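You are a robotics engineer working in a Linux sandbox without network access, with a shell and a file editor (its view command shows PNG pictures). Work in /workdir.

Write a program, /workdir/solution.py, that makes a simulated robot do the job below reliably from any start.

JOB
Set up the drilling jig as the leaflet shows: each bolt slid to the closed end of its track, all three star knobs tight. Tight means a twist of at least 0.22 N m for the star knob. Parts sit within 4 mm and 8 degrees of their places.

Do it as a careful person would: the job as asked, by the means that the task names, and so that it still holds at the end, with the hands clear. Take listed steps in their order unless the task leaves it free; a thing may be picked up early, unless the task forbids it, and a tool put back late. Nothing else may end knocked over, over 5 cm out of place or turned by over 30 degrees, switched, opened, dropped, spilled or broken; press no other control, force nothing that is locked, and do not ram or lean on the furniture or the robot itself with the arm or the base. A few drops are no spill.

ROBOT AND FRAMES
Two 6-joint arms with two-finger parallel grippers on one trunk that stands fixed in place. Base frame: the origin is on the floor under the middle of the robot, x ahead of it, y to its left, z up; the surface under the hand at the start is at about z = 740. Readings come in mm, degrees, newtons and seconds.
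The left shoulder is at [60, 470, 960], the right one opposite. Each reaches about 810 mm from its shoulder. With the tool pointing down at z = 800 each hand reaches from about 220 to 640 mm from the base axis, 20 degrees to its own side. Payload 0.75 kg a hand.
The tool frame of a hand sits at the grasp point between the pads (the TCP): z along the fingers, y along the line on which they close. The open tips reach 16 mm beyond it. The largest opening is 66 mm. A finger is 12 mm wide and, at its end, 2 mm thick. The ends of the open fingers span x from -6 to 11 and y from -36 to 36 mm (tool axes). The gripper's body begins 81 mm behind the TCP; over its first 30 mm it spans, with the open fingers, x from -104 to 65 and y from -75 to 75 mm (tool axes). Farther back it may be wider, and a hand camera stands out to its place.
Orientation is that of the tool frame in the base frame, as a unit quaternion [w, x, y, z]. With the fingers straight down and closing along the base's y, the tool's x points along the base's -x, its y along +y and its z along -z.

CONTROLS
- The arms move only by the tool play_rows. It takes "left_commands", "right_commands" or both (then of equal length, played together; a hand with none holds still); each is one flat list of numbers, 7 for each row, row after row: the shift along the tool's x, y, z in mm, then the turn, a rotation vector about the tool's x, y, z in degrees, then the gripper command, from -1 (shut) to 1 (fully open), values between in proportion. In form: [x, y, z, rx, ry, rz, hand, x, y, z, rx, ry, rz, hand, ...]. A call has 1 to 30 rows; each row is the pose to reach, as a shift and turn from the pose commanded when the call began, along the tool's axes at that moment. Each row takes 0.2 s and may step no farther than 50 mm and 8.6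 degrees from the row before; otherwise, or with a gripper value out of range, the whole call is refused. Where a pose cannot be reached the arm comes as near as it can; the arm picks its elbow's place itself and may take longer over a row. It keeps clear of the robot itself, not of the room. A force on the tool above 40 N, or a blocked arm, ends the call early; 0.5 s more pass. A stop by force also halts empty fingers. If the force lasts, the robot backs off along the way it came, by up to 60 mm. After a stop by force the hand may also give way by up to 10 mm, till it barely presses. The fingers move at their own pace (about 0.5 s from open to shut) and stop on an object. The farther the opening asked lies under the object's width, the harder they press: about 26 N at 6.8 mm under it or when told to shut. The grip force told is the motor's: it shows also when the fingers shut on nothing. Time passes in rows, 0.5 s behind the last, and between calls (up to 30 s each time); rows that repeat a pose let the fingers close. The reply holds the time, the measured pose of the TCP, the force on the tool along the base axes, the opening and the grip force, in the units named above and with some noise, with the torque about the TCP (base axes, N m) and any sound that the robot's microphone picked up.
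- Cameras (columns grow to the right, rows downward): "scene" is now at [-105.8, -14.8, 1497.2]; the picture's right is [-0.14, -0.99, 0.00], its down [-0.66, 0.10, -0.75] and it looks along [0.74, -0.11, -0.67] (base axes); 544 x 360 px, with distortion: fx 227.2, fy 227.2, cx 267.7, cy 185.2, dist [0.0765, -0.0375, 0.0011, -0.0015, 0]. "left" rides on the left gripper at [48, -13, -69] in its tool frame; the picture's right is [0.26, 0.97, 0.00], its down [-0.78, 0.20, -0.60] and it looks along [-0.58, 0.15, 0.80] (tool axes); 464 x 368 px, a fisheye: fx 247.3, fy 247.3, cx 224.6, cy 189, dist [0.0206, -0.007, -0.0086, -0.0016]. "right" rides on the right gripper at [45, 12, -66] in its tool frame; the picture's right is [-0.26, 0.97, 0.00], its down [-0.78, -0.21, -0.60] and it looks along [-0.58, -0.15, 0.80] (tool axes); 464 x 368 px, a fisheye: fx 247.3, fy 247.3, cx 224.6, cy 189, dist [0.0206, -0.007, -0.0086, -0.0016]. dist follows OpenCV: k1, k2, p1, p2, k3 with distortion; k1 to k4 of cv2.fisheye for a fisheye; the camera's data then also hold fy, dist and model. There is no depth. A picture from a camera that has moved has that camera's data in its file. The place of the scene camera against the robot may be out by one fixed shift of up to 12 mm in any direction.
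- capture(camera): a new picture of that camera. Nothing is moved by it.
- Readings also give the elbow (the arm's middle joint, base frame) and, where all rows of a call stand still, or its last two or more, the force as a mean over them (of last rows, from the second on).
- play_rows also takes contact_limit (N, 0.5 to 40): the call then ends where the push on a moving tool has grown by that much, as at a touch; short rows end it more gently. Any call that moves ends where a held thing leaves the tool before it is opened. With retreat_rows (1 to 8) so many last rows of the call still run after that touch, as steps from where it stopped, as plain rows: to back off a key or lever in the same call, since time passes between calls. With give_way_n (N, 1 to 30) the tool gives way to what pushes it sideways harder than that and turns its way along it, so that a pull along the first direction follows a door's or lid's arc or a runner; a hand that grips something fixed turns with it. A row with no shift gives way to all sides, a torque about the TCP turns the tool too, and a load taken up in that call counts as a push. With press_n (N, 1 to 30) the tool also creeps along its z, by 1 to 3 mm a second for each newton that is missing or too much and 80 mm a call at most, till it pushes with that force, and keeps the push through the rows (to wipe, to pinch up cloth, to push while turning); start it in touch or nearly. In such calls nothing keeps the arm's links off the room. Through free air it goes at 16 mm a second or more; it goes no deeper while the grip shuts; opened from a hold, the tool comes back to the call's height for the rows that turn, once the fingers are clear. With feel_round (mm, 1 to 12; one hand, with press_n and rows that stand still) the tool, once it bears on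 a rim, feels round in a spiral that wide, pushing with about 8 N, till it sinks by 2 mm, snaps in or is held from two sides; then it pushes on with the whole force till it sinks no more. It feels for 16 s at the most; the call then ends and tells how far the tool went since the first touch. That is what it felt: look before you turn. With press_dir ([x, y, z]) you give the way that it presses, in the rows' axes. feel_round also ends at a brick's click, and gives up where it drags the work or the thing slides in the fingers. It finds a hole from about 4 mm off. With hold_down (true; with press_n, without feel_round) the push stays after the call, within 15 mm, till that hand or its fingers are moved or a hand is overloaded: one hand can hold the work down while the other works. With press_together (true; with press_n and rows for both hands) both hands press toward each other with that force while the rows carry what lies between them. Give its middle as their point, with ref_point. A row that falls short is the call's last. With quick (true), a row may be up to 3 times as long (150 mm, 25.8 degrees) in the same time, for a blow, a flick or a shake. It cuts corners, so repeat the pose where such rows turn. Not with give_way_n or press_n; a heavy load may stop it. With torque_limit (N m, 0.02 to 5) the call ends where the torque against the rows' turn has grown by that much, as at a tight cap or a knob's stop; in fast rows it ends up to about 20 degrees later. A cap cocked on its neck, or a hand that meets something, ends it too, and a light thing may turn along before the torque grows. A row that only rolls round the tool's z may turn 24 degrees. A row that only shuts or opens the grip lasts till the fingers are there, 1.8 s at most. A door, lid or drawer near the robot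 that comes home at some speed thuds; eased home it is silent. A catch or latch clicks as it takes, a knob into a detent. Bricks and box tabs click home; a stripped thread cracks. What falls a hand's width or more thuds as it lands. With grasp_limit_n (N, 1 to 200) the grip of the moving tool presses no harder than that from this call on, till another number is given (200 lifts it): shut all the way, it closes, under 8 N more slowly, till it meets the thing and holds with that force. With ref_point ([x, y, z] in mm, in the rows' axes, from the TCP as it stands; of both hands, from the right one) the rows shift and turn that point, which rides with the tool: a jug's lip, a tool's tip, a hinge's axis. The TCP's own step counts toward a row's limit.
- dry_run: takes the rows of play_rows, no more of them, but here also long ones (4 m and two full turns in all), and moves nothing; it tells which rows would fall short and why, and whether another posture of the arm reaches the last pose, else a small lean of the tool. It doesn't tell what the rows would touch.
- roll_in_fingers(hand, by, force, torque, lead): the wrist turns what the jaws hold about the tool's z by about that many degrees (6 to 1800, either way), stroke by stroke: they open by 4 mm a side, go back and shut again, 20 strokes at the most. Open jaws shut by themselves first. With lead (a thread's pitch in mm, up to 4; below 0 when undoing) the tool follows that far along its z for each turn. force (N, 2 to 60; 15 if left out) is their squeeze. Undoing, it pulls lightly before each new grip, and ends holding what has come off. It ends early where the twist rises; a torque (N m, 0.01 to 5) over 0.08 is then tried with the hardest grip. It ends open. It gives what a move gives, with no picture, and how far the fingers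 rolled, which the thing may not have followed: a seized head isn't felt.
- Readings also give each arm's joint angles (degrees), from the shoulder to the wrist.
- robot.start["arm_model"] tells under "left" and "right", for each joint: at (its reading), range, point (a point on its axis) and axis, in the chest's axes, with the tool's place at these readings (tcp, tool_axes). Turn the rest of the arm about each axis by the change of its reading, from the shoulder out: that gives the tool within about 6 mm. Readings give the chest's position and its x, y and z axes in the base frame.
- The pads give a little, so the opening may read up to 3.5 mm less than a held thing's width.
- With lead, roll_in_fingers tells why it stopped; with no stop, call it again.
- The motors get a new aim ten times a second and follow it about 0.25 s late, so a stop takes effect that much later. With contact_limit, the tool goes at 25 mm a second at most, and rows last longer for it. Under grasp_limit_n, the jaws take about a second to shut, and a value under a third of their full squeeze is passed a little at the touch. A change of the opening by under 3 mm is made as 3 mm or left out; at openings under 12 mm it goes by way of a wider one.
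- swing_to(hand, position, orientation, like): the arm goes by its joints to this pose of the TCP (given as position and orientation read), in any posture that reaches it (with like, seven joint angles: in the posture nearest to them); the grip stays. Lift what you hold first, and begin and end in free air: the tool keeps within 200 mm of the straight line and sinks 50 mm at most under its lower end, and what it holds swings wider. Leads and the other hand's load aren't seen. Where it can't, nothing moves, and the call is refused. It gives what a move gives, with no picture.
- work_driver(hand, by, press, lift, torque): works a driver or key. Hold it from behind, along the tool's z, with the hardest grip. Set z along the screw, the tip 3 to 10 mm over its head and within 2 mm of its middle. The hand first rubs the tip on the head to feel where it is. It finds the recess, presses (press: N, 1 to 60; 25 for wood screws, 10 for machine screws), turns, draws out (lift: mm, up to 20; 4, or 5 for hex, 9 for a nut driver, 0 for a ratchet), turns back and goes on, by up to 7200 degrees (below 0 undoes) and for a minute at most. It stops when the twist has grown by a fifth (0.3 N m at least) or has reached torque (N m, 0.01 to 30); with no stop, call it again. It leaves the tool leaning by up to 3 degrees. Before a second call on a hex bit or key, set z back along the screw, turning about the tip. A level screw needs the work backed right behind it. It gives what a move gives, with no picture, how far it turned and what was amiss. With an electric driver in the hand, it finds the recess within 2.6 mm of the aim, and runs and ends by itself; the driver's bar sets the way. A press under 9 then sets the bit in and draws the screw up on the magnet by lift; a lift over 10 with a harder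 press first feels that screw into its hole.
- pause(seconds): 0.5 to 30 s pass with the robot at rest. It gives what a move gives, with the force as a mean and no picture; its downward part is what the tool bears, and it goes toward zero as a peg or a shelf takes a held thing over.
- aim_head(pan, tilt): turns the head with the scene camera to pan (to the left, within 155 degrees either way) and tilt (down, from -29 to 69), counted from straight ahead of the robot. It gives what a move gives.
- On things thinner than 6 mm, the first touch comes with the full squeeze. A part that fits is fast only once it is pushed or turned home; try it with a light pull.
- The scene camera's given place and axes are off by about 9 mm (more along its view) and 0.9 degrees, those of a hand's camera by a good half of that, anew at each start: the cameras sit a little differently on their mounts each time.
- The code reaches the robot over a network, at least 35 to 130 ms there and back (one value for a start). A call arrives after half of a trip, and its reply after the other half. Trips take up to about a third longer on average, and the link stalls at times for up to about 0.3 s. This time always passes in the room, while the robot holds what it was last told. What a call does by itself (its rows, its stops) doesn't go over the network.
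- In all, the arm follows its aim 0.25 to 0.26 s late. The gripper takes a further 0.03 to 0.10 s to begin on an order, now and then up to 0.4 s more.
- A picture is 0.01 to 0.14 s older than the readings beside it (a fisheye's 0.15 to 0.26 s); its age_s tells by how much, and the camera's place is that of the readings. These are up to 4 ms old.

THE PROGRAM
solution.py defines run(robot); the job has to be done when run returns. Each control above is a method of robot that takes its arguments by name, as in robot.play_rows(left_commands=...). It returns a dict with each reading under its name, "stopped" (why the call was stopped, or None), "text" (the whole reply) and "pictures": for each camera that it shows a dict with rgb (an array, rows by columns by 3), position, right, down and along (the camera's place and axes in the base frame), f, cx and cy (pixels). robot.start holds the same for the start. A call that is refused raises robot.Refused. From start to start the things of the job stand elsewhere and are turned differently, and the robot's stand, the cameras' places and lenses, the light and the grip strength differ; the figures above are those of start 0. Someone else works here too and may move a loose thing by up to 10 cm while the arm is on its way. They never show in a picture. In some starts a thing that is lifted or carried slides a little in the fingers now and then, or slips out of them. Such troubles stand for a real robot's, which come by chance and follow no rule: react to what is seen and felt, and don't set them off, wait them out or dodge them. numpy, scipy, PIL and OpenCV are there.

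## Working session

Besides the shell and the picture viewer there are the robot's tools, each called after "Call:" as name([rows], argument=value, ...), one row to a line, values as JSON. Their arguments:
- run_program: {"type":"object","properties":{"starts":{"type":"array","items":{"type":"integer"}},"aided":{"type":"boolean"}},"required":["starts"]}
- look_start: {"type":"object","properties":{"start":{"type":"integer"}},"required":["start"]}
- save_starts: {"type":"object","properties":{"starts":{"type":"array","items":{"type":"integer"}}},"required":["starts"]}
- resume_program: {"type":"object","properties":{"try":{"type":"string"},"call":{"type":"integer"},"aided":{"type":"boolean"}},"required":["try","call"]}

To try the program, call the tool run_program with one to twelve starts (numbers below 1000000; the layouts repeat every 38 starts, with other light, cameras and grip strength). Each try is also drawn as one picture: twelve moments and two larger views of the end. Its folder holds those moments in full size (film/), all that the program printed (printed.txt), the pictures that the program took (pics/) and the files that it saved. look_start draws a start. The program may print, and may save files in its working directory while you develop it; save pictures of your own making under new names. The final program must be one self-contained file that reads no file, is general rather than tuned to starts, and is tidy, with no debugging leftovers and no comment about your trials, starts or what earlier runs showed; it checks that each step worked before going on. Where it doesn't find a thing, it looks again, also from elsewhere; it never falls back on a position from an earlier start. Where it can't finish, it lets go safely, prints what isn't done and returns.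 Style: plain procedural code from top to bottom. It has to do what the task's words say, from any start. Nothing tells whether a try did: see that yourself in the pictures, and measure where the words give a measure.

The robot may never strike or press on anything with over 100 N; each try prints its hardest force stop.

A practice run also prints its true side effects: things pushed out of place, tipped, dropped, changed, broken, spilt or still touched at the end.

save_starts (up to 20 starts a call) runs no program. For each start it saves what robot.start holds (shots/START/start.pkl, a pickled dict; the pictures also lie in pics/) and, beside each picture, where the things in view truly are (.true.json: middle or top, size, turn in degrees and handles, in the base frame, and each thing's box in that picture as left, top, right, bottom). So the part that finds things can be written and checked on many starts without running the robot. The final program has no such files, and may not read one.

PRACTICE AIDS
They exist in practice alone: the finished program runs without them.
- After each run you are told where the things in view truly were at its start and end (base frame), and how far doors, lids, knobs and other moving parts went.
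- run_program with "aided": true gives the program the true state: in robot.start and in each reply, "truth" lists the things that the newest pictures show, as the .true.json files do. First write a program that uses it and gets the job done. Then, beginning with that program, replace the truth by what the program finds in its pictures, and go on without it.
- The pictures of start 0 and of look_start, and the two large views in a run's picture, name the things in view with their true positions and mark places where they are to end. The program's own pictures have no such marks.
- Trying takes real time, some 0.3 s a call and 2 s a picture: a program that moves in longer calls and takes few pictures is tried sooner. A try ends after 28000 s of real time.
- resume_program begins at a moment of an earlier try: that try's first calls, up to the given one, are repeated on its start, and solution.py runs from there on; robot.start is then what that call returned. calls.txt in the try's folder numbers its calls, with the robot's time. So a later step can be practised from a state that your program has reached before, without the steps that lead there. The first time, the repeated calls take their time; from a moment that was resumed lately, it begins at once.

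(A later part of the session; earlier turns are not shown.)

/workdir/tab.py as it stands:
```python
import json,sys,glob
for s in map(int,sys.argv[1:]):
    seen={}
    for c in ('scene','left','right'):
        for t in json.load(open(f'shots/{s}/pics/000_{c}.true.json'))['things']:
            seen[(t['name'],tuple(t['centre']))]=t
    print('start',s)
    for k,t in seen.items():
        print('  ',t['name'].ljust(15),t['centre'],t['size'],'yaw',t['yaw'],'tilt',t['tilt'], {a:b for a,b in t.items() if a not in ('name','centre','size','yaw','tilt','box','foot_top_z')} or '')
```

```bash
cd /workdir; python3 tab.py $(seq 20 39) | sed 's/\.0//g' | sed -E 's/\[(300, 200, 26|50, 50, 11|300, 81, 32|36, 45, 48|12, 22, 40|39, 37, 37|140, 220, 9|200, 310, 43)\] //; s/ tilt 0//; s/ +/ /g' | tr -d '\n' | sed 's/start/\nstart/g'; python3 -c "
import cv2,scipy,numpy,PIL;print(cv2.__version__,scipy.__version__,numpy.__version__,PIL.__version__)"; python3 -c "import matplotlib" ; python3 -c "import numba"; which gcc g++ cc
```

```text
start 20 jig base [528, 46, 753] yaw 5  backing insert [451, -363, 745] yaw -73  jig fence [500, -169, 765] yaw -180  fence stop [561, -366, 751] yaw -133 tilt 44  track bolt [391, 366, 760] yaw -131  track bolt [502, 333, 769] yaw 54  track bolt [590, 322, 769] yaw -90  star knob [430, 499, 758] yaw 75 tilt 180  star knob [454, 298, 767] yaw -7  star knob [642, 500, 758] yaw 91 tilt 180  knob board [515, 360, 744] yaw -90 
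start 21 jig base [508, -3, 753] yaw 4  backing insert [474, -413, 745] yaw -120  jig fence [479, -242, 765] yaw 24  fence stop [601, -375, 756] yaw -16 tilt 32  track bolt [440, 273, 769] yaw -90  track bolt [484, 266, 769] yaw 133  track bolt [590, 273, 769] yaw -90  star knob [440, 371, 767] yaw -63  star knob [515, 348, 767] yaw 90  star knob [588, 376, 767] yaw -148  knob board [515, 310, 744] yaw -90  fence board [500, -270, 761] yaw -90 
start 22 jig base [456, 63, 753] yaw -167  backing insert [351, -260, 754] yaw -129  jig fence [450, -169, 765] yaw 180  fence stop [364, -360, 751] yaw 10 tilt 44  track bolt [390, 322, 769] yaw -90  track bolt [443, 313, 769] yaw -69  track bolt [540, 322, 769] yaw -90  star knob [363, 407, 767] yaw -77  star knob [465, 398, 767] yaw 90  star knob [526, 494, 758] yaw -74 tilt 180  knob board [465, 360, 744] yaw -90  fence board [450, -220, 761] yaw -90 
start 23 jig base [522, -35, 753] yaw -174  backing insert [422, -405, 754] yaw 51  jig fence [550, -269, 765] yaw -180  fence stop [509, -450, 758] yaw 29 tilt 90  track bolt [490, 223, 769] yaw -90  track bolt [565, 223, 769] yaw -90  track bolt [640, 223, 769] yaw -90  star knob [488, 278, 767] yaw 57  star knob [565, 298, 767] yaw 90  star knob [640, 298, 767] yaw 90  knob board [565, 260, 744] yaw -90  fence board [550, -320, 761] yaw -90 
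start 24 jig base [499, 25, 753] yaw -109  backing insert [426, -411, 745] yaw 100  jig fence [476, -229, 765] yaw 4  fence stop [491, -353, 760] yaw 70 tilt 44  track bolt [364, 314, 748] yaw 84 tilt 101  track bolt [515, 273, 769] yaw -90  track bolt [576, 265, 769] yaw 118  star knob [440, 348, 767] yaw 90  star knob [515, 348, 767] yaw 90  star knob [605, 467, 758] yaw 81 tilt 180  knob board [515, 310, 744] yaw -90  fence board [500, -270, 761] yaw -90 
start 25 jig base [503, -39, 753] yaw 160  backing insert [419, -472, 753] yaw 7 tilt 16  jig fence [485, -319, 765] yaw 176  fence stop [380, -398, 760] yaw 98 tilt 44  track bolt [448, 168, 769] yaw -91  track bolt [542, 182, 769] yaw 10  track bolt [598, 164, 769] yaw -91  star knob [447, 230, 767] yaw -28  star knob [561, 244, 767] yaw -129  star knob [632, 288, 758] yaw -108  knob board [524, 203, 744] yaw -91  fence board [482, -370, 761] yaw -94 
start 26 jig base [464, -46, 753] yaw -93  backing insert [605, -527, 745] yaw 145  jig fence [500, -319, 765] yaw -180  fence stop [630, -428, 760] yaw -49 tilt 44  track bolt [422, 251, 769] yaw -30  track bolt [515, 173, 769] yaw -90  track bolt [590, 173, 769] yaw -90  star knob [391, 154, 758] yaw 62  star knob [515, 248, 767] yaw 90  star knob [613, 356, 758] yaw -110 tilt 180  knob board [515, 210, 744] yaw -90  fence board [500, -370, 761] yaw -90 
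start 27 jig base [506, 74, 753] yaw -75  backing insert [406, -300, 754] yaw 109  jig fence [530, -176, 765] yaw -172  fence stop [566, -340, 756] yaw 15 tilt 32  track bolt [440, 323, 769] yaw -90  track bolt [542, 314, 769] yaw -166  track bolt [590, 323, 769] yaw -90  star knob [456, 368, 767] yaw -172  star knob [515, 398, 767] yaw 90  star knob [591, 423, 767] yaw 74  knob board [515, 360, 744] yaw -90  fence board [500, -220, 761] yaw -90 
start 28 jig base [407, 160, 753] yaw -2  backing insert [361, -206, 754] yaw -6  jig fence [450, -119, 765] yaw 180  fence stop [425, -296, 756] yaw -33 tilt 46  track bolt [356, 393, 769] yaw 43  track bolt [465, 373, 769] yaw -90  track bolt [540, 373, 769] yaw -90  star knob [375, 450, 767] yaw -35  star knob [465, 448, 767] yaw 90  star knob [539, 464, 767] yaw 152  knob board [465, 410, 744] yaw -90  fence board [450, -170, 761] yaw -90 
start 29 jig base [495, 34, 753] yaw -165  backing insert [534, -414, 745] yaw 124  jig fence [500, -219, 765] yaw -180  fence stop [512, -326, 760] yaw -90 tilt 44  track bolt [370, 262, 745] yaw -33 tilt 94  track bolt [515, 273, 769] yaw -90  track bolt [590, 273, 769] yaw -90  star knob [409, 365, 767] yaw -180  star knob [492, 339, 767] yaw -27  star knob [635, 386, 758] yaw 17  knob board [515, 310, 744] yaw -90  fence board [500, -270, 761] yaw -90 
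start 30 jig base [536, -48, 753] yaw 93  backing insert [442, -359, 754] yaw -55  jig fence [550, -269, 765] yaw 180  fence stop [471, -417, 756] yaw -18 tilt 32  track bolt [507, 237, 769] yaw 47  track bolt [546, 236, 769] yaw -94  track bolt [640, 223, 769] yaw -90  star knob [462, 320, 767] yaw 178  star knob [565, 298, 767] yaw 90  star knob [625, 314, 767] yaw -105  fence board [550, -320, 761] yaw -90 
start 31 jig base [487, 42, 753] yaw -92  backing insert [368, -310, 754] yaw 68  jig fence [522, -219, 765] yaw 171  fence stop [574, -417, 763] yaw -2 tilt 90  track bolt [371, 280, 748] yaw 99 tilt 101  track bolt [478, 287, 769] yaw -171  track bolt [565, 261, 769] yaw 87  star knob [355, 235, 758] yaw -176 tilt 180  star knob [466, 362, 767] yaw -91  star knob [590, 346, 767] yaw 95  knob board [518, 302, 744] yaw -85  fence board [514, -269, 761] yaw -99 
start 32 jig base [480, 77, 753] yaw 57  backing insert [348, -283, 754] yaw -87  jig fence [500, -169, 765] yaw -180  fence stop [545, -357, 758] yaw -6 tilt 90  track bolt [459, 316, 769] yaw 33  track bolt [524, 322, 769] yaw -89  track bolt [583, 324, 769] yaw -22  star knob [431, 440, 758] yaw 173  star knob [510, 412, 767] yaw 171  star knob [597, 399, 767] yaw 91  fence board [500, -220, 761] yaw -90  knob board [523, 359, 744] yaw -89 
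start 33 jig base [568, 31, 753] yaw -120  backing insert [451, -345, 754] yaw -138  jig fence [550, -219, 765] yaw 180  fence stop [448, -440, 751] yaw 156 tilt 44  track bolt [423, 264, 745] yaw 7 tilt 94  track bolt [588, 264, 769] yaw 35  track bolt [639, 273, 769] yaw -91  star knob [498, 314, 767] yaw 115  star knob [565, 349, 767] yaw 89  star knob [631, 393, 758] yaw -54  knob board [565, 311, 744] yaw -91  fence board [550, -270, 761] yaw -90 
start 34 jig base [555, 80, 753] yaw -90  backing insert [405, -287, 754] yaw 143  jig fence [500, -169, 765] yaw 180  fence stop [487, -336, 756] yaw 91 tilt 46  track bolt [440, 292, 769] yaw -102  track bolt [522, 321, 769] yaw -89  track bolt [597, 323, 769] yaw -89  star knob [392, 432, 758] yaw 123  star knob [471, 421, 767] yaw -24  star knob [595, 398, 767] yaw 91  fence board [500, -220, 761] yaw -90  knob board [521, 358, 744] yaw -89 
start 35 jig base [567, 80, 753] yaw 3  backing insert [420, -324, 754] yaw 108  jig fence [543, -219, 765] yaw 180  fence stop [591, -386, 755] yaw -143 tilt 56  track bolt [423, 270, 748] yaw 90 tilt 101  track bolt [565, 273, 769] yaw -90  track bolt [640, 273, 769] yaw -90  star knob [397, 374, 758] yaw 147 tilt 180  star knob [538, 360, 767] yaw -50  star knob [749, 358, 758] yaw 145 tilt 180  knob board [565, 310, 744] yaw -90  fence board [543, -269, 761] yaw -90 
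start 36 jig base [574, 45, 753] yaw 90  backing insert [380, -263, 754] yaw -113  jig fence [500, -169, 765] yaw -180  fence stop [587, -360, 751] yaw -29 tilt 44  track bolt [415, 349, 769] yaw 133  track bolt [510, 366, 769] yaw -82  track bolt [631, 432, 760] yaw -176  star knob [414, 415, 767] yaw 98  star knob [480, 319, 767] yaw 108  star knob [586, 423, 767] yaw 95  fence board [500, -220, 761] yaw -90  knob board [515, 378, 744] yaw -85 
start 37 jig base [509, -36, 753] yaw 171  backing insert [398, -368, 754] yaw 179  jig fence [550, -269, 765] yaw 180  fence stop [547, -422, 756] yaw -2 tilt 32  track bolt [419, 283, 745] yaw -12 tilt 94  track bolt [566, 212, 769] yaw -91  track bolt [649, 196, 769] yaw -129  star knob [471, 331, 758] yaw -125  star knob [559, 251, 767] yaw 91  star knob [651, 309, 767] yaw -126  knob board [567, 249, 744] yaw -91 
start 38 jig base [531, -34, 753] yaw 87  backing insert [409, -420, 754] yaw -8  jig fence [483, -289, 765] yaw -178  fence stop [511, -519, 751] yaw -95 tilt 44  track bolt [440, 172, 769] yaw -90  track bolt [515, 172, 769] yaw -90  track bolt [590, 172, 769] yaw -90  star knob [426, 297, 757] yaw -13 tilt 69  star knob [515, 247, 767] yaw 90  star knob [579, 290, 758] yaw -119  fence board [503, -375, 761] yaw -92  knob board [515, 210, 744] yaw -90  leaflet [800, -150, 873] [420, 193, 265] yaw -96 
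start 39 jig base [555, 80, 753] yaw -90  backing insert [445, -380, 745] yaw 4  jig fence [500, -169, 765] yaw 180  fence stop [516, -296, 760] yaw 159 tilt 44  track bolt [411, 339, 769] yaw -32  track bolt [456, 385, 769] yaw 44  track bolt [590, 322, 769] yaw -90  star knob [442, 292, 767] yaw 83  star knob [515, 398, 767] yaw 90  star knob [574, 396, 767] yaw 67  knob board [515, 360, 744] yaw -90  fence board [500, -220, 761] yaw -90 4.12.0 1.16.1 2.3.5 12.3.0Traceback (most recent call last):
  File "<string>", line 1, in <module>
    import matplotlib
ModuleNotFoundError: No module named 'matplotlib'
Traceback (most recent call last):
  File "<string>", line 1, in <module>
    import numba
ModuleNotFoundError: No module named 'numba'
which: no gcc in (/usr/local/sbin:/usr/local/bin:/usr/sbin:/usr/bin:/sbin:/bin)
which: no g++ in (/usr/local/sbin:/usr/local/bin:/usr/sbin:/usr/bin:/sbin:/bin)
which: no cc in (/usr/local/sbin:/usr/local/bin:/usr/sbin:/usr/bin:/sbin:/bin)
```

```bash
cd /workdir; cat > solution.py <<'E'
import numpy as np, pickle, os, sys, time
from scipy.spatial.transform import Rotation as Rot
def quat(R):
    x,y,z,w=Rot.from_matrix(R).as_quat(); return [w,x,y,z]
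DOWN=np.diag([-1.,1,-1])
def run(robot):
    print(os.getcwd(), dir(robot))
    print(robot.start.keys())
    print(robot.start.get('truth'))
    for y in (-20,-130,-240):
      for z in (900,810):
        R=Rot.from_euler('z',9,degrees=True).as_matrix()@Rot.from_euler('y',-45,degrees=True).as_matrix()@DOWN
        try:
            r=robot.swing_to(hand='right',position=[660 if z>850 else 630,y,z],orientation=quat(R))
            print(r['text'], list(r['pictures']))
            r=robot.capture(camera='right')
            print(r['text'], list(r['pictures']))
        except robot.Refused as e: print('refused',e)
    r=robot.play_rows(right_commands=[0,0,-30,0,0,0,1,0,0,-60,0,0,0,1])
    print(r['text'], list(r['pictures']), r.keys())
    r=robot.dry_run(right_commands=[0,0,300,0,0,0,1,0,0,600,0,0,0,1])
    print(r)
E
```

```text
(no output)
```

Call:
run_program(starts=[0], aided=true)

```text
start 0: the program ran to its end; ended at 8 s after 12 calls; force stops 0; side effects: none; picture: runs/004_start0/film.png
truly, at the start (base frame, mm): jig base middle [531.0, -34.0, 753.0], turned 87.0 degrees; backing insert middle [409.0, -420.0, 754.0], turned -8.0 degrees; jig fence middle [483.0, -289.0, 765.0], turned -178.0 degrees; fence stop middle [511.0, -519.0, 751.0], turned -95.0 degrees; track bolt middle [440.0, 172.0, 769.0], turned -90.0 degrees; track bolt middle [515.0, 172.0, 769.0], turned -90.0 degrees; track bolt middle [590.0, 172.0, 769.0], turned -90.0 degrees; star knob middle [426.0, 297.0, 757.0], turned -13.0 degrees; star knob middle [515.0, 247.0, 767.0], turned 90.0 degrees; star knob middle [579.0, 290.0, 758.0], turned -119.0 degrees; knob board middle [515.0, 210.0, 744.0], turned -90.0 degrees; fence board middle [503.0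, -375.0, 761.0], turned -92.0 degrees
truly, at the end (base frame, mm): jig base middle [531.0, -34.0, 753.0], turned 87.0 degrees; backing insert middle [409.0, -420.0, 754.0], turned -8.0 degrees; jig fence middle [483.0, -289.0, 765.0], turned -178.0 degrees; fence stop middle [511.0, -519.0, 751.0], turned -95.0 degrees; track bolt middle [440.0, 172.0, 769.0], turned -90.0 degrees; track bolt middle [515.0, 172.0, 769.0], turned -90.0 degrees; track bolt middle [590.0, 172.0, 769.0], turned -90.0 degrees; star knob middle [426.0, 297.0, 757.0], turned -13.0 degrees; star knob middle [515.0, 247.0, 767.0], turned 90.0 degrees; star knob middle [579.0, 290.0, 758.0], turned -119.0 degrees; fence board middle [503.0, -375.0, 761.0], turned -92.0 degrees; leaflet middle [800.0, -150.0, 873.0], turned -96.0 degrees; knob board middle [515.0, 210.0, 744.0], turned -90.0 degrees
on', 'right_orientation', 'right_ft_force', 'right_ft_torque', 'right_width', 'right_grasp_force', 'right_joint angles', 'right_elbow', "right joints allow a turn about the tool's z of", 'chest position', 'chest axes', 'head pan, tilt', 'truth', 'pictures'])
{'stopped': None, 'text': 'right hand would fall short: row 1, 2 (row 1: joint 2 at its end (1 is at the shoulder); short by 114.0 mm and 0.0 degrees; no clear posture reaches the last pose from here)', 'right hand would fall short': 'row 1, 2 (row 1: joint 2 at its end (1 is at the shoulder); short by 114.0 mm and 0.0 degrees; no clear posture reaches the last pose from here)', 'truth': [{'name': 'jig base', 'centre': [531.0, -34.0, 753.0], 'size': [300.0, 200.0, 26.0], 'yaw': 87.0, 'tilt': 0, 'foot_top_z': [740.0, 766.0]}, {'name': 'backing insert', 'centre': [409.0, -420.0, 754.0], 'size': [50.0, 50.0, 11.0], 'yaw': -8.0, 'tilt': 0, 'foot_top_z':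 [749.0, 760.0]}, {'name': 'jig fence', 'centre': [483.0, -289.0, 765.0], 'size': [300.0, 81.0, 32.0], 'yaw': -178.0, 'tilt': 0, 'foot_top_z': [749.0, 781.0]}, {'name': 'fence stop', 'centre': [511.0, -519.0, 751.0], 'size': [36.0, 45.0, 48.0], 'yaw': -95.0, 'tilt': 44, 'foot_top_z': [718.0, 784.0]}, {'name': 'track bolt', 'centre': [440.0, 172.0, 769.0], 'size': [12.0, 22.0, 40.0], 'yaw': -90.0, 'tilt': 0, 'foot_top_z': [749.0, 789.0]}, {'name': 'track bolt', 'centre': [515.0, 172.0, 769.0], 'size': [12.0, 22.0, 40.0], 'yaw': -90.0, 'tilt': 0, 'foot_top_z': [749.0, 789.0]}, {'name': 'track bolt', 'centre': [590.0, 172.0, 769.0], 'size': [12.0, 22.0, 40.0], 'yaw': -90.0, 'tilt': 0, 'foot_top_z': [749.0, 789.0]}, {'name': 'star knob', 'centre': [426.0, 297.0, 757.0], 'size': [39.0, 37.0, 37.0], 'yaw': -13.0, 'tilt': 69, 'foot_top_z': [726.0, 788.0]}, {'name': 'star knob', 'centre': [515.0, 247.0, 767.0], 'size': [39.0, 37.0, 37.0], 'yaw': 90.0, 'tilt': 0, 'foot_top_z': [749.0, 786.0]}, {'name': 'star knob', 'centre': [579.0, 290.0, 758.0], 'size': [39.0, 37.0, 37.0], 'yaw': -119.0, 'tilt': 0, 'foot_top_z': [740.0, 777.0]}, {'name': 'fence board', 'centre': [503.0, -375.0, 761.0], 'size': [200.0, 310.0, 43.0], 'yaw': -92.0, 'tilt': 0, 'foot_top_z': [740.0, 783.0]}, {'name': 'leaflet', 'centre': [800.0, -150.0, 873.0], 'size': [420.0, 193.0, 265.0], 'yaw': -96.0, 'tilt': 0, 'foot_top_z': [740.0, 1005.0]}, {'name': 'knob board', 'centre': [515.0, 210.0, 744.0], 'size': [140.0, 220.0, 9.0], 'yaw': -90.0, 'tilt': 0, 'foot_top_z': [740.0, 749.0]}], 'pictures': {}}
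```

```bash
cd /workdir/runs/004_start0; ls . pics film; cut -c1-600 printed.txt | head -70; cat calls.txt | cut -c1-200
```

```text
.:
calls.txt
film
film.png
pics
printed.txt
solution.py

film:
00_0s.png
01_0s.png
02_0s.png
03_6s.png
04_6s.png
05_6s.png
06_6s.png
07_6s.png
08_6s.png
09_8s.png
10_8s.png
11_8s.png

pics:
000_left.json
000_left.png
000_right.json
000_right.png
000_scene.json
000_scene.png
004_right.json
004_right.png
006_right.json
006_right.png
008_right.json
008_right.png
011_right.json
011_right.png
/workdir/runs/004_start0 ['Refused', '__class__', '__delattr__', '__dict__', '__dir__', '__doc__', '__eq__', '__firstlineno__', '__format__', '__ge__', '__getattr__', '__getattribute__', '__getstate__', '__gt__', '__hash__', '__init__', '__init_subclass__', '__le__', '__lt__', '__module__', '__ne__', '__new__', '__reduce__', '__reduce_ex__', '__repr__', '__setattr__', '__sizeof__', '__static_attributes__', '__str__', '__subclasshook__', '__weakref__', '_answer', '_n', 'start']
dict_keys(['stopped', 'text', 'clock', 'left_position', 'left_orientation', 'left_ft_force', 'left_ft_torque', 'left_width', 'left_grasp_force', 'left_joint angles', 'left_elbow', 'right_position', 'right_orientation', 'right_ft_force', 'right_ft_torque', 'right_width', 'right_grasp_force', 'right_joint angles', 'right_elbow', 'chest position', 'chest axes', 'head pan, tilt', 'truth', 'pictures', 'arm_model'])
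[{'name': 'jig base', 'centre': [531.0, -34.0, 753.0], 'size': [300.0, 200.0, 26.0], 'yaw': 87.0, 'tilt': 0, 'foot_top_z': [740.0, 766.0]}, {'name': 'backing insert', 'centre': [409.0, -420.0, 754.0], 'size': [50.0, 50.0, 11.0], 'yaw': -8.0, 'tilt': 0, 'foot_top_z': [749.0, 760.0]}, {'name': 'jig fence', 'centre': [483.0, -289.0, 765.0], 'size': [300.0, 81.0, 32.0], 'yaw': -178.0, 'tilt': 0, 'foot_top_z': [749.0, 781.0]}, {'name': 'fence stop', 'centre': [511.0, -519.0, 751.0], 'size': [36.0, 45.0, 48.0], 'yaw': -95.0, 'tilt': 44, 'foot_top_z': [718.0, 784.0]}, {'name': 'track bolt', 'centre':
refused it found no way there; nothing moved
refused it found no way there; nothing moved
clock: 2.0
left_position: [317.6, 156.3, 1055.2]
left_orientation: [-0.006, 0.001, 1.0, 0.007]
left_ft_force: [1.5, -3.6, 1.1]
left_ft_torque: [0.06, 0.04, -0.01]
left_width: 66.0
left_grasp_force: 0.0
left_joint angles: [50.6, 9.8, 0.0, 78.4, 0.0, 92.9, 50.4]
left_elbow: [130.1, 385.0, 1246.1]
right_position: [655.0, -134.1, 883.8]
right_orientation: [0.365, -0.07, 0.928, 0.023]
right_ft_force: [-12.3, -8.1, 1.4]
right_ft_torque: [0.04, 0.14, -0.16]
right_width: 66.0
right_grasp_force: 0.1
right_joint angles: [34.6, 50.3, 0.0, 54.4, -28.8, 39.4, 42.5]
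right_elbow: [281.0, -317.1, 1106.0]
chest position: [0.1, -0.0, 959.9]
chest axes: [[1.0, 0.0, 0.0], [0.0, 1.0, 0.0], [0.0, 0.0, 1.0]]
head pan, tilt: [-8.3, 41.7] []
taken ['right']
clock: 3.3
left_position: [317.6, 156.3, 1055.2]
left_orientation: [-0.006, 0.001, 1.0, 0.007]
left_ft_force: [2.0, -3.7, 0.9]
left_ft_torque: [0.06, 0.03, 0.04]
left_width: 66.0
left_grasp_force: 0.0
left_joint angles: [50.6, 9.8, 0.0, 78.4, 0.0, 92.9, 50.4]
left_elbow: [130.1, 385.0, 1246.1]
right_position: [628.5, -132.1, 802.0]
right_orientation: [0.374, -0.072, 0.924, 0.024]
right_ft_force: [2.1, 1.1, 3.3]
right_ft_torque: [-0.08, 0.01, -0.05]
right_width: 66.0
right_grasp_force: 0.0
right_joint angles: [36.4, 52.8, 0.0, 66.7, -45.3, 27.6, 62.3]
right_elbow: [280.8, -307.0, 1094.1]
chest position: [0.1, -0.0, 959.9]
chest axes: [[1.0, 0.0, 0.0], [0.0, 1.0, 0.0], [0.0, 0.0, 1.0]]
head pan, tilt: [-8.3, 41.7] []
taken ['right']
clock: 4.7
left_position: [317.6, 156.4, 1055.1]
left_orientation: [-0.006, 0.001, 1.0, 0.007]
left_ft_force: [1.3, -2.4, 1.1]
left_ft_torque: [0.06, 0.01, 0.03]
left_width: 66.0
left_grasp_force: 0.0
left_joint angles: [50.6, 9.8, 0.0, 78.4, 0.0, 92.9, 50.4]
left_elbow: [130.1, 385.0, 1246.1]
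right_position: [657.6, -245.0, 874.1]
right_orientation: [0.363, -0.071, 0.929, 0.02]
right_ft_force: [11.3, 4.6, -3.6]
right_ft_torque: [-0.08, 0.1, -0.09]
right_width: 66.0
right_grasp_force: 0.0
right_joint angles: [24.1, 39.8, 0.0, 76.1, -27.1, 25.1, 35.9]
right_elbow: [276.9, -373.0, 1152.0]
chest position: [0.1, -0.0, 959.9]
chest axes: [[1.0, 0.0, 0.0], [0.0, 1.0, 0.0], [0.0, 0.0, 1.0]]
head pan, tilt: [-8.3, 41.7] []
taken ['right']
clock: 6.3
left_position: [317.5, 156.4, 1055.1]
1 2.0 s swing_to
2 2.1 s capture
3 3.3 s swing_to
4 3.4 s capture
5 4.7 s swing_to
6 4.8 s capture
7 6.3 s swing_to
8 6.4 s capture
9 7.4 s play_rows
10 7.6 s dry_run
```

View /workdir/runs/004_start0/film.png

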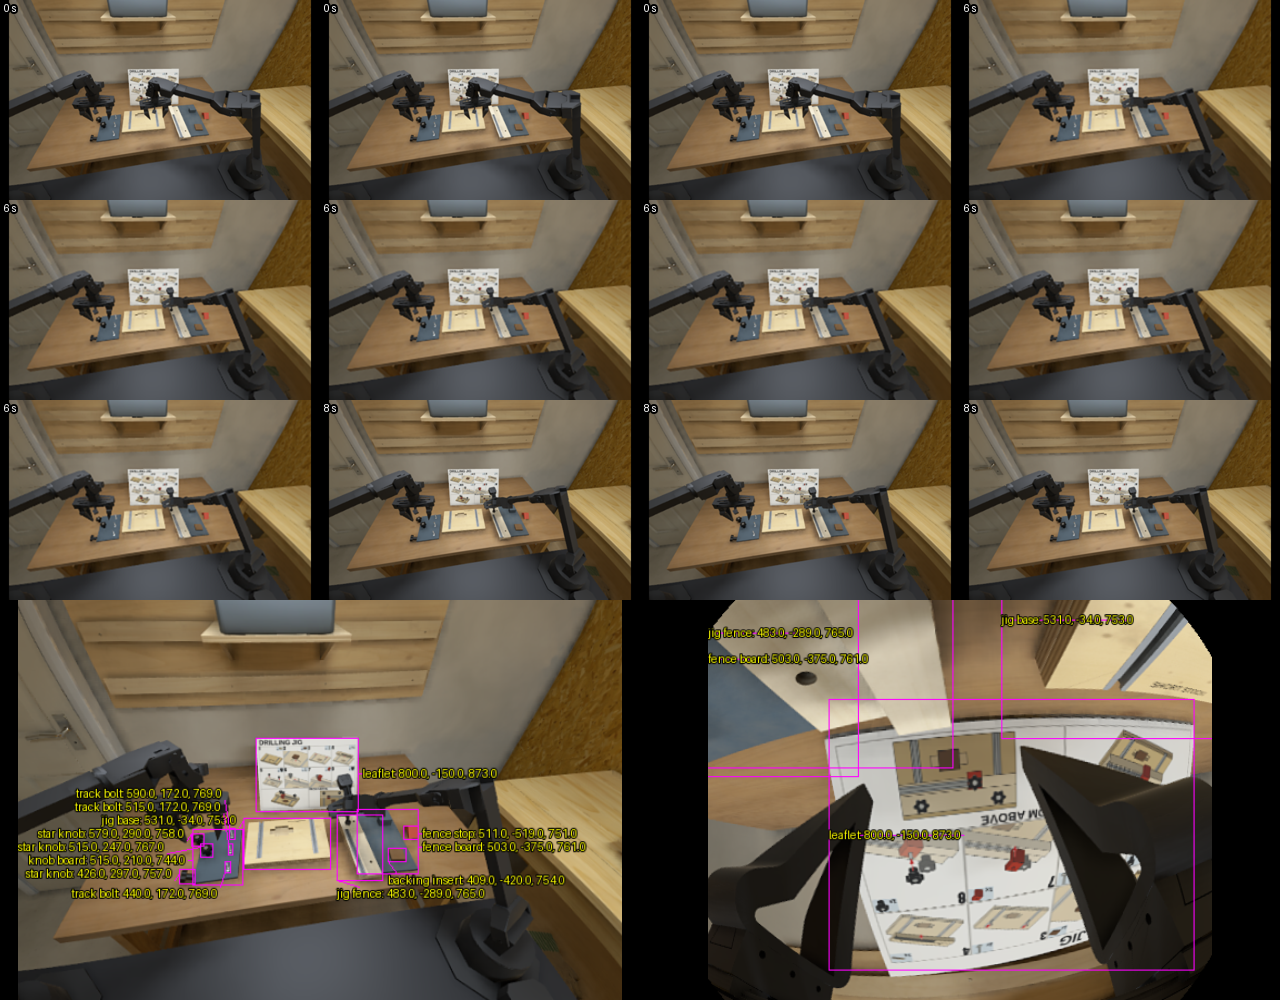

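```bash
cd /workdir; tail -42 runs/004_start0/printed.txt | cut -c1-400; cat > mont.py <<'E'
import sys
from PIL import Image, ImageDraw
# mont.py out scale cols rot files...
out,sc,cols,rot=sys.argv[1],float(sys.argv[2]),int(sys.argv[3]),int(sys.argv[4])
fs=sys.argv[5:]
ims=[Image.open(f).convert('RGB') for f in fs]
ims=[m.rotate(rot) if 'scene' not in f else m for m,f in zip(ims,fs)]
ims=[m.resize((int(m.width*sc),int(m.height*sc)),Image.LANCZOS) for m in ims]
w=max(m.width for m in ims);h=max(m.height for m in ims)
W=Image.new('RGB',(w*cols,h*((len(ims)+cols-1)//cols)))
for i,m in enumerate(ims):
    ImageDraw.Draw(m).text((3,3),fs[i].split('/')[-1],fill=(0,255,0))
    W.paste(m,((i%cols)*w,(i//cols)*h))
W.save(out)
E
python3 mont.py tmp/a.png 2 2 180 runs/004_start0/pics/00[468]_right.png runs/004_start0/pics/011_right.png
```

```text
left_position: [317.5, 156.4, 1055.1]
left_orientation: [-0.006, 0.001, 1.0, 0.007]
left_ft_force: [2.0, -2.6, 0.2]
left_ft_torque: [0.1, 0.02, 0.04]
left_width: 66.0
left_grasp_force: 0.2
left_joint angles: [50.6, 9.8, 0.0, 78.5, 0.0, 92.9, 50.4]
left_elbow: [130.1, 385.0, 1246.1]
right_position: [629.3, -243.9, 804.2]
right_orientation: [0.377, -0.068, 0.923, 0.026]
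right_ft_force: [1.2, 0.1, 3.1]
right_ft_torque: [-0.12, 0.03, -0.03]
right_width: 66.0
right_grasp_force: 0.1
right_joint angles: [25.6, 42.9, 0.0, 87.1, -60.5, 13.8, 72.0]
right_elbow: [283.9, -362.9, 1138.9]
chest position: [0.1, -0.0, 959.9]
chest axes: [[1.0, 0.0, 0.0], [0.0, 1.0, 0.0], [0.0, 0.0, 1.0]]
head pan, tilt: [-8.3, 41.7] []
taken ['right']
clock: 7.4
left_position: [317.5, 156.4, 1055.0]
left_orientation: [-0.006, 0.001, 1.0, 0.007]
left_ft_force: [2.7, -1.3, 1.3]
left_ft_torque: [0.06, 0.01, 0.01]
left_width: 66.0
left_grasp_force: 0.1
left_joint angles: [50.6, 9.8, 0.0, 78.5, 0.0, 92.9, 50.4]
left_elbow: [130.1, 385.0, 1246.1]
right_position: [585.8, -248.6, 832.8]
right_orientation: [0.368, -0.073, 0.927, 0.025]
right_ft_force: [8.3, 3.1, -5.3]
right_ft_torque: [0.06, 0.03, 0.05]
right_width: 66.0
right_grasp_force: 0.1
right_joint angles: [27.4, 33.4, 0.0, 98.2, -63.2, 14.5, 75.9]
right_elbow: [251.1, -371.0, 1178.1]
right joints allow a turn about the tool's z of: [100.0, -250.0]
chest position: [0.1, -0.0, 959.9]
chest axes: [[1.0, 0.0, 0.0], [0.0, 1.0, 0.0], [0.0, 0.0, 1.0]]
head pan, tilt: [-8.3, 41.7] [] dict_keys(['stopped', 'text', 'clock', 'left_position', 'left_orientation', 'left_ft_force', 'left_ft_torque', 'left_width', 'left_grasp_force', 'left_joint angles', 'left_elbow', 'right_position', 'right_orientation', 'right_ft_force', 'right_ft_torque', 'right_width', 'right_grasp_force', 'right_joint angles', 'right_elbow', "right joints allow a turn about the to
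{'stopped': None, 'text': 'right hand would fall short: row 1, 2 (row 1: joint 2 at its end (1 is at the shoulder); short by 114.0 mm and 0.0 degrees; no clear posture reaches the last pose from here)', 'right hand would fall short': 'row 1, 2 (row 1: joint 2 at its end (1 is at the shoulder); short by 114.0 mm and 0.0 degrees; no clear posture reaches the last pose from here)', 'truth': [{'name':
```

View /workdir/tmp/a.png

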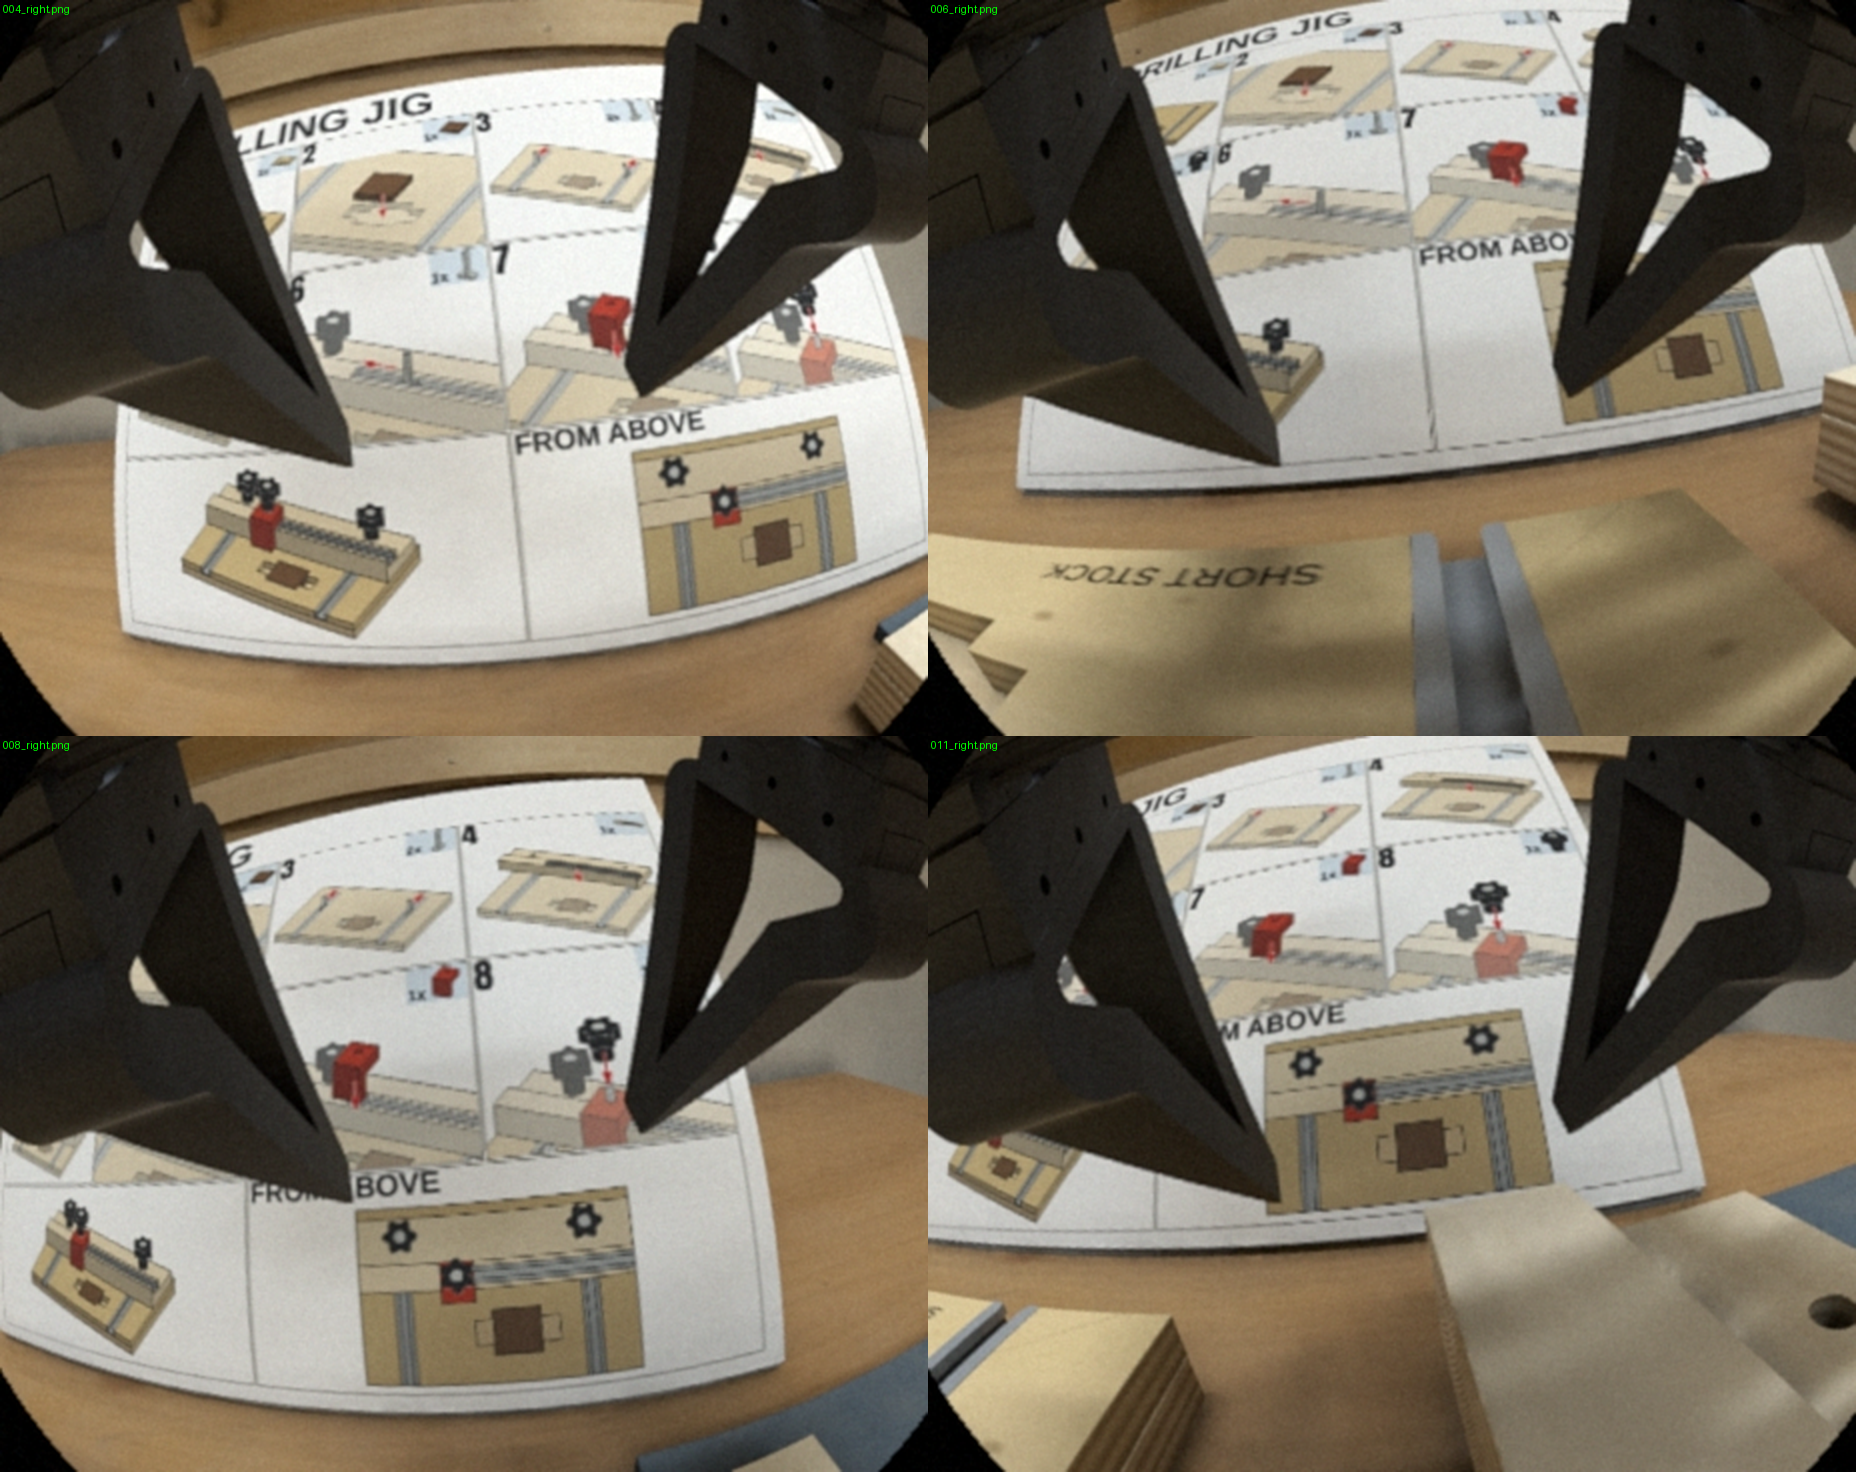

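```bash
cd /workdir; cat > dev.py <<'E'
import numpy as np, pickle, os, sys, time
from scipy.spatial.transform import Rotation as Rot
np.set_printoptions(precision=1,suppress=True,linewidth=200)
def quat(R):
    x,y,z,w=Rot.from_matrix(R).as_quat(); return [float(v) for v in (w,x,y,z)]
def rmat(q): return Rot.from_quat([q[1],q[2],q[3],q[0]]).as_matrix()
def rx(a): return Rot.from_euler('x',a,degrees=True).as_matrix()
def ry(a): return Rot.from_euler('y',a,degrees=True).as_matrix()
def rz(a): return Rot.from_euler('z',a,degrees=True).as_matrix()
def rv(R): return Rot.from_matrix(R).as_rotvec(degrees=True)
DOWN=np.diag([-1.,1,-1])
class Log:
    def __init__(s,robot):
        s.r=robot; s.start=robot.start; s.Refused=robot.Refused
        s.f=open('log.pkl','wb'); pickle.dump(('start',{},robot.start),s.f); s.f.flush()
    def __getattr__(s,name):
        def call(**k):
            r=getattr(s.r,name)(**k)
            pickle.dump((name,k,r),s.f); s.f.flush()
            return r
        return call
def load(path):
    out=[]
    with open(path+'/log.pkl','rb') as f:
        while True:
            try: out.append(pickle.load(f))
            except EOFError: return out
class Arm:
    def __init__(s,robot,h):
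        s.r=robot; s.h=h; s.g=1.0
        s.p=np.array(robot.start[h+'_position']); s.R=rmat(robot.start[h+'_orientation']); s.last=robot.start
    def show(s,tag=''):
        r=s.last;h=s.h
        p=np.array(r[h+'_position']);R=rmat(r[h+'_orientation'])
        print(tag,h,'t',r['clock'],'p',p,'err',p-s.p,'rot',rv(R@s.R.T),'F',r[h+'_ft_force'],'T',r[h+'_ft_torque'],'w',r[h+'_width'],r[h+'_grasp_force'],'q',r[h+'_joint angles'],r['stopped'] or '')
    def swing(s,p,R,**k):
        s.last=s.r.swing_to(hand=s.h,position=[float(v) for v in p],orientation=quat(R),**k); s.p=np.array(p,float); s.R=R
    def to(s,p=None,R=None,g=None,step=30,astep=7,hold=0,**k):
        p=s.p if p is None else np.array(p,float); R=s.R if R is None else R
        if g is not None: s.g=g
        d=s.R.T@(p-s.p); w=rv(s.R.T@R)
        n=int(max(1,np.ceil(np.linalg.norm(d)/step),np.ceil(np.linalg.norm(w)/astep)))
        if n+hold>30:
            s.to((s.p+p)/2,s.R@Rot.from_rotvec(w/2,degrees=True).as_matrix(),step=step,astep=astep,**k)
            return s.to(p,R,step=step,astep=astep,hold=hold,**k)
        rows=[]
        for i in list(range(1,n+1))+[n]*hold: rows+=[*(d*i/n),*(w*i/n),s.g]
        s.last=s.r.play_rows(**{s.h+'_commands':[float(v) for v in rows]},**k); s.p=p; s.R=R
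        return s.last
    def pic(s):
        return s.r.capture(camera=s.h)
SH={'left':np.array([60,470,960.]),'right':np.array([60,-470,960.])}
def radial(h,p,tilt=0,yaw=0):
    az=np.degrees(np.arctan2(p[1]-SH[h][1],p[0]-SH[h][0]))
    return rz(az)@ry(-tilt)@rz(yaw)@DOWN
E
cat > solution.py <<'E'
import sys; sys.path.insert(0,'/workdir')
from dev import *
def run(robot):
    robot=Log(robot)
    L=Arm(robot,'left'); Rr=Arm(robot,'right')
    Rr.to([330,-470,950],DOWN); Rr.show('park')
    p=np.array([450,130,850.])
    L.to(p,radial('left',p)); L.show('go')
    for i in range(3):
        L.last=robot.pause(seconds=1); L.show('pause')
    rad=(p-SH['left'])*[1,1,0]; rad/=np.linalg.norm(rad); tan=np.cross([0,0,1],rad)
    for name,d in (('z',np.array([0,0,1.])),('rad',rad),('tan',tan)):
        for k in [2]*8+[-2]*12+[2]*4:
            L.to(L.p+k*d); L.show(name+str(k))
E
```

```text
(no output)
```

Call:
run_program(starts=[0])

```text
start 0: the program ran to its end; ended at 70 s after 77 calls; force stops 0; side effects: none; picture: runs/005_start0/film.png
truly, at the start (base frame, mm): jig base middle [531.0, -34.0, 753.0], turned 87.0 degrees; backing insert middle [409.0, -420.0, 754.0], turned -8.0 degrees; jig fence middle [483.0, -289.0, 765.0], turned -178.0 degrees; fence stop middle [511.0, -519.0, 751.0], turned -95.0 degrees; track bolt middle [440.0, 172.0, 769.0], turned -90.0 degrees; track bolt middle [515.0, 172.0, 769.0], turned -90.0 degrees; track bolt middle [590.0, 172.0, 769.0], turned -90.0 degrees; star knob middle [426.0, 297.0, 757.0], turned -13.0 degrees; star knob middle [515.0, 247.0, 767.0], turned 90.0 degrees; star knob middle [579.0, 290.0, 758.0], turned -119.0 degrees; knob board middle [515.0, 210.0, 744.0],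 turned -90.0 degrees; fence board middle [503.0, -375.0, 761.0], turned -92.0 degrees
truly, at the end (base frame, mm): jig base middle [531.0, -34.0, 753.0], turned 87.0 degrees; backing insert middle [409.0, -420.0, 754.0], turned -8.0 degrees; jig fence middle [483.0, -289.0, 765.0], turned -178.0 degrees; fence stop middle [511.0, -519.0, 751.0], turned -95.0 degrees; track bolt middle [440.0, 172.0, 769.0], turned -90.0 degrees; track bolt middle [515.0, 172.0, 769.0], turned -90.0 degrees; track bolt middle [590.0, 172.0, 769.0], turned -90.0 degrees; star knob middle [426.0, 297.0, 757.0], turned -13.0 degrees; star knob middle [515.0, 247.0, 767.0], turned 90.0 degrees; star knob middle [579.0, 290.0, 758.0], turned -119.0 degrees; knob board middle [515.0, 210.0, 744.0], turned -90.0 degrees; fence board middle [503.0, -375.0, 761.0], turned -92.0 degrees; leaflet middle [800.0, -150.0, 873.0], turned -96.0 degrees
6.0 0.1 q [39.6, 39.3, 0.0, 71.0, 0.1, 69.8, -1.5] 
tan-2 left t 59.2 p [457.9 140.  850.4] err [1.3 2.5 0.4] rot [-0.1  0.1  0.1] F [-4.1, 4.5, 0.3] T [-0.04, -0.09, -0.06] w 66.0 0.2 q [39.6, 39.3, 0.0, 71.0, 0.1, 69.8, -1.4] 
tan-2 left t 60.0 p [456.3 137.9 850.3] err [1.  1.9 0.3] rot [-0.1  0.1  0.1] F [-5.2, 4.3, 0.2] T [-0.03, -0.09, -0.08] w 66.0 0.0 q [39.9, 39.3, 0.0, 71.0, 0.1, 69.8, -1.1] 
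tan-2 left t 60.8 p [454.7 135.8 850.4] err [0.8 1.3 0.4] rot [-0.1  0.1  0.1] F [-5.1, 5.6, 0.7] T [-0.01, -0.09, -0.09] w 66.0 0.0 q [40.2, 39.4, 0.0, 71.0, 0.1, 69.9, -0.9] 
tan-2 left t 61.7 p [453.5 134.4 850.4] err [0.9 1.4 0.4] rot [-0.1  0.1  0.1] F [-2.5, 2.9, 0.7] T [0.04, 0.03, -0.09] w 66.0 0.1 q [40.4, 39.4, 0.0, 70.9, 0.1, 69.9, -0.7] 
tan-2 left t 62.5 p [451.8 132.3 850.2] err [0.5 0.8 0.2] rot [-0.1  0.1  0.1] F [-3.0, 3.7, 0.9] T [0.03, 0.02, -0.06] w 66.0 0.1 q [40.7, 39.4, 0.0, 70.9, 0.1, 69.9, -0.4] 
tan-2 left t 63.3 p [450.7 131.3 850.1] err [0.7 1.3 0.1] rot [-0.1  0.1  0.1] F [-2.0, 1.6, 0.2] T [0.01, 0.06, -0.06] w 66.0 0.1 q [40.9, 39.4, 0.0, 70.9, 0.1, 69.9, -0.2] 
tan-2 left t 64.1 p [449.9 130.1 850.4] err [1.2 1.6 0.4] rot [-0.1  0.1  0.1] F [-1.2, 2.2, 1.6] T [0.01, -0.03, -0.06] w 66.0 0.2 q [41.0, 39.4, 0.0, 70.9, 0.1, 69.9, 0.0] 
tan-2 left t 65.0 p [448.1 128.3 850.3] err [0.7 1.3 0.3] rot [-0.1  0.1  0.1] F [-5.3, 5.6, 0.6] T [-0.01, -0.02, -0.08] w 66.0 0.0 q [41.3, 39.4, 0.0, 70.9, 0.1, 69.9, 0.3] 
tan-2 left t 65.8 p [446.7 126.7 850.2] err [0.6 1.2 0.2] rot [-0.1  0.1  0.1] F [-5.4, 5.3, 0.8] T [-0.04, -0.04, -0.09] w 66.0 0.2 q [41.6, 39.4, 0.0, 70.9, 0.1, 69.9, 0.5] 
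tan-2 left t 66.6 p [444.9 125.1 850.1] err [0.2 1.1 0.1] rot [0.1 0.3 0.1] F [-4.8, 5.4, -0.1] T [-0.1, -0.09, -0.1] w 66.0 0.1 q [41.8, 39.4, 0.0, 70.9, 0.1, 70.0, 0.8] 
tan2 left t 67.4 p [444.9 125.  850.2] err [-1.2 -0.5  0.2] rot [0.1 0.3 0.1] F [-3.1, 3.3, 0.6] T [-0.05, -0.05, -0.06] w 66.0 0.0 q [41.8, 39.4, 0.0, 70.9, 0.1, 70.0, 0.8] 
tan2 left t 68.2 p [445.  124.9 850.2] err [-2.4 -2.1  0.2] rot [0.1 0.2 0.1] F [-6.4, 5.1, 0.3] T [-0.06, -0.01, 0.05] w 66.0 0.0 q [41.8, 39.4, 0.0, 70.9, 0.1, 70.0, 0.8] 
tan2 left t 69.1 p [446.4 126.5 850.3] err [-2.3 -2.   0.3] rot [0.1 0.2 0.1] F [-4.0, 2.8, 1.8] T [0.06, 0.03, 0.12] w 66.0 0.1 q [41.6, 39.4, 0.0, 70.8, 0.1, 70.0, 0.5] 
tan2 left t 70.0 p [447.6 127.4 850.2] err [-2.4 -2.6  0.2] rot [0.1 0.2 0.1] F [-3.1, 1.0, 0.6] T [0.03, 0.06, 0.08] w 66.0 0.2 q [41.4, 39.4, 0.0, 70.8, 0.1, 70.0, 0.4]
```

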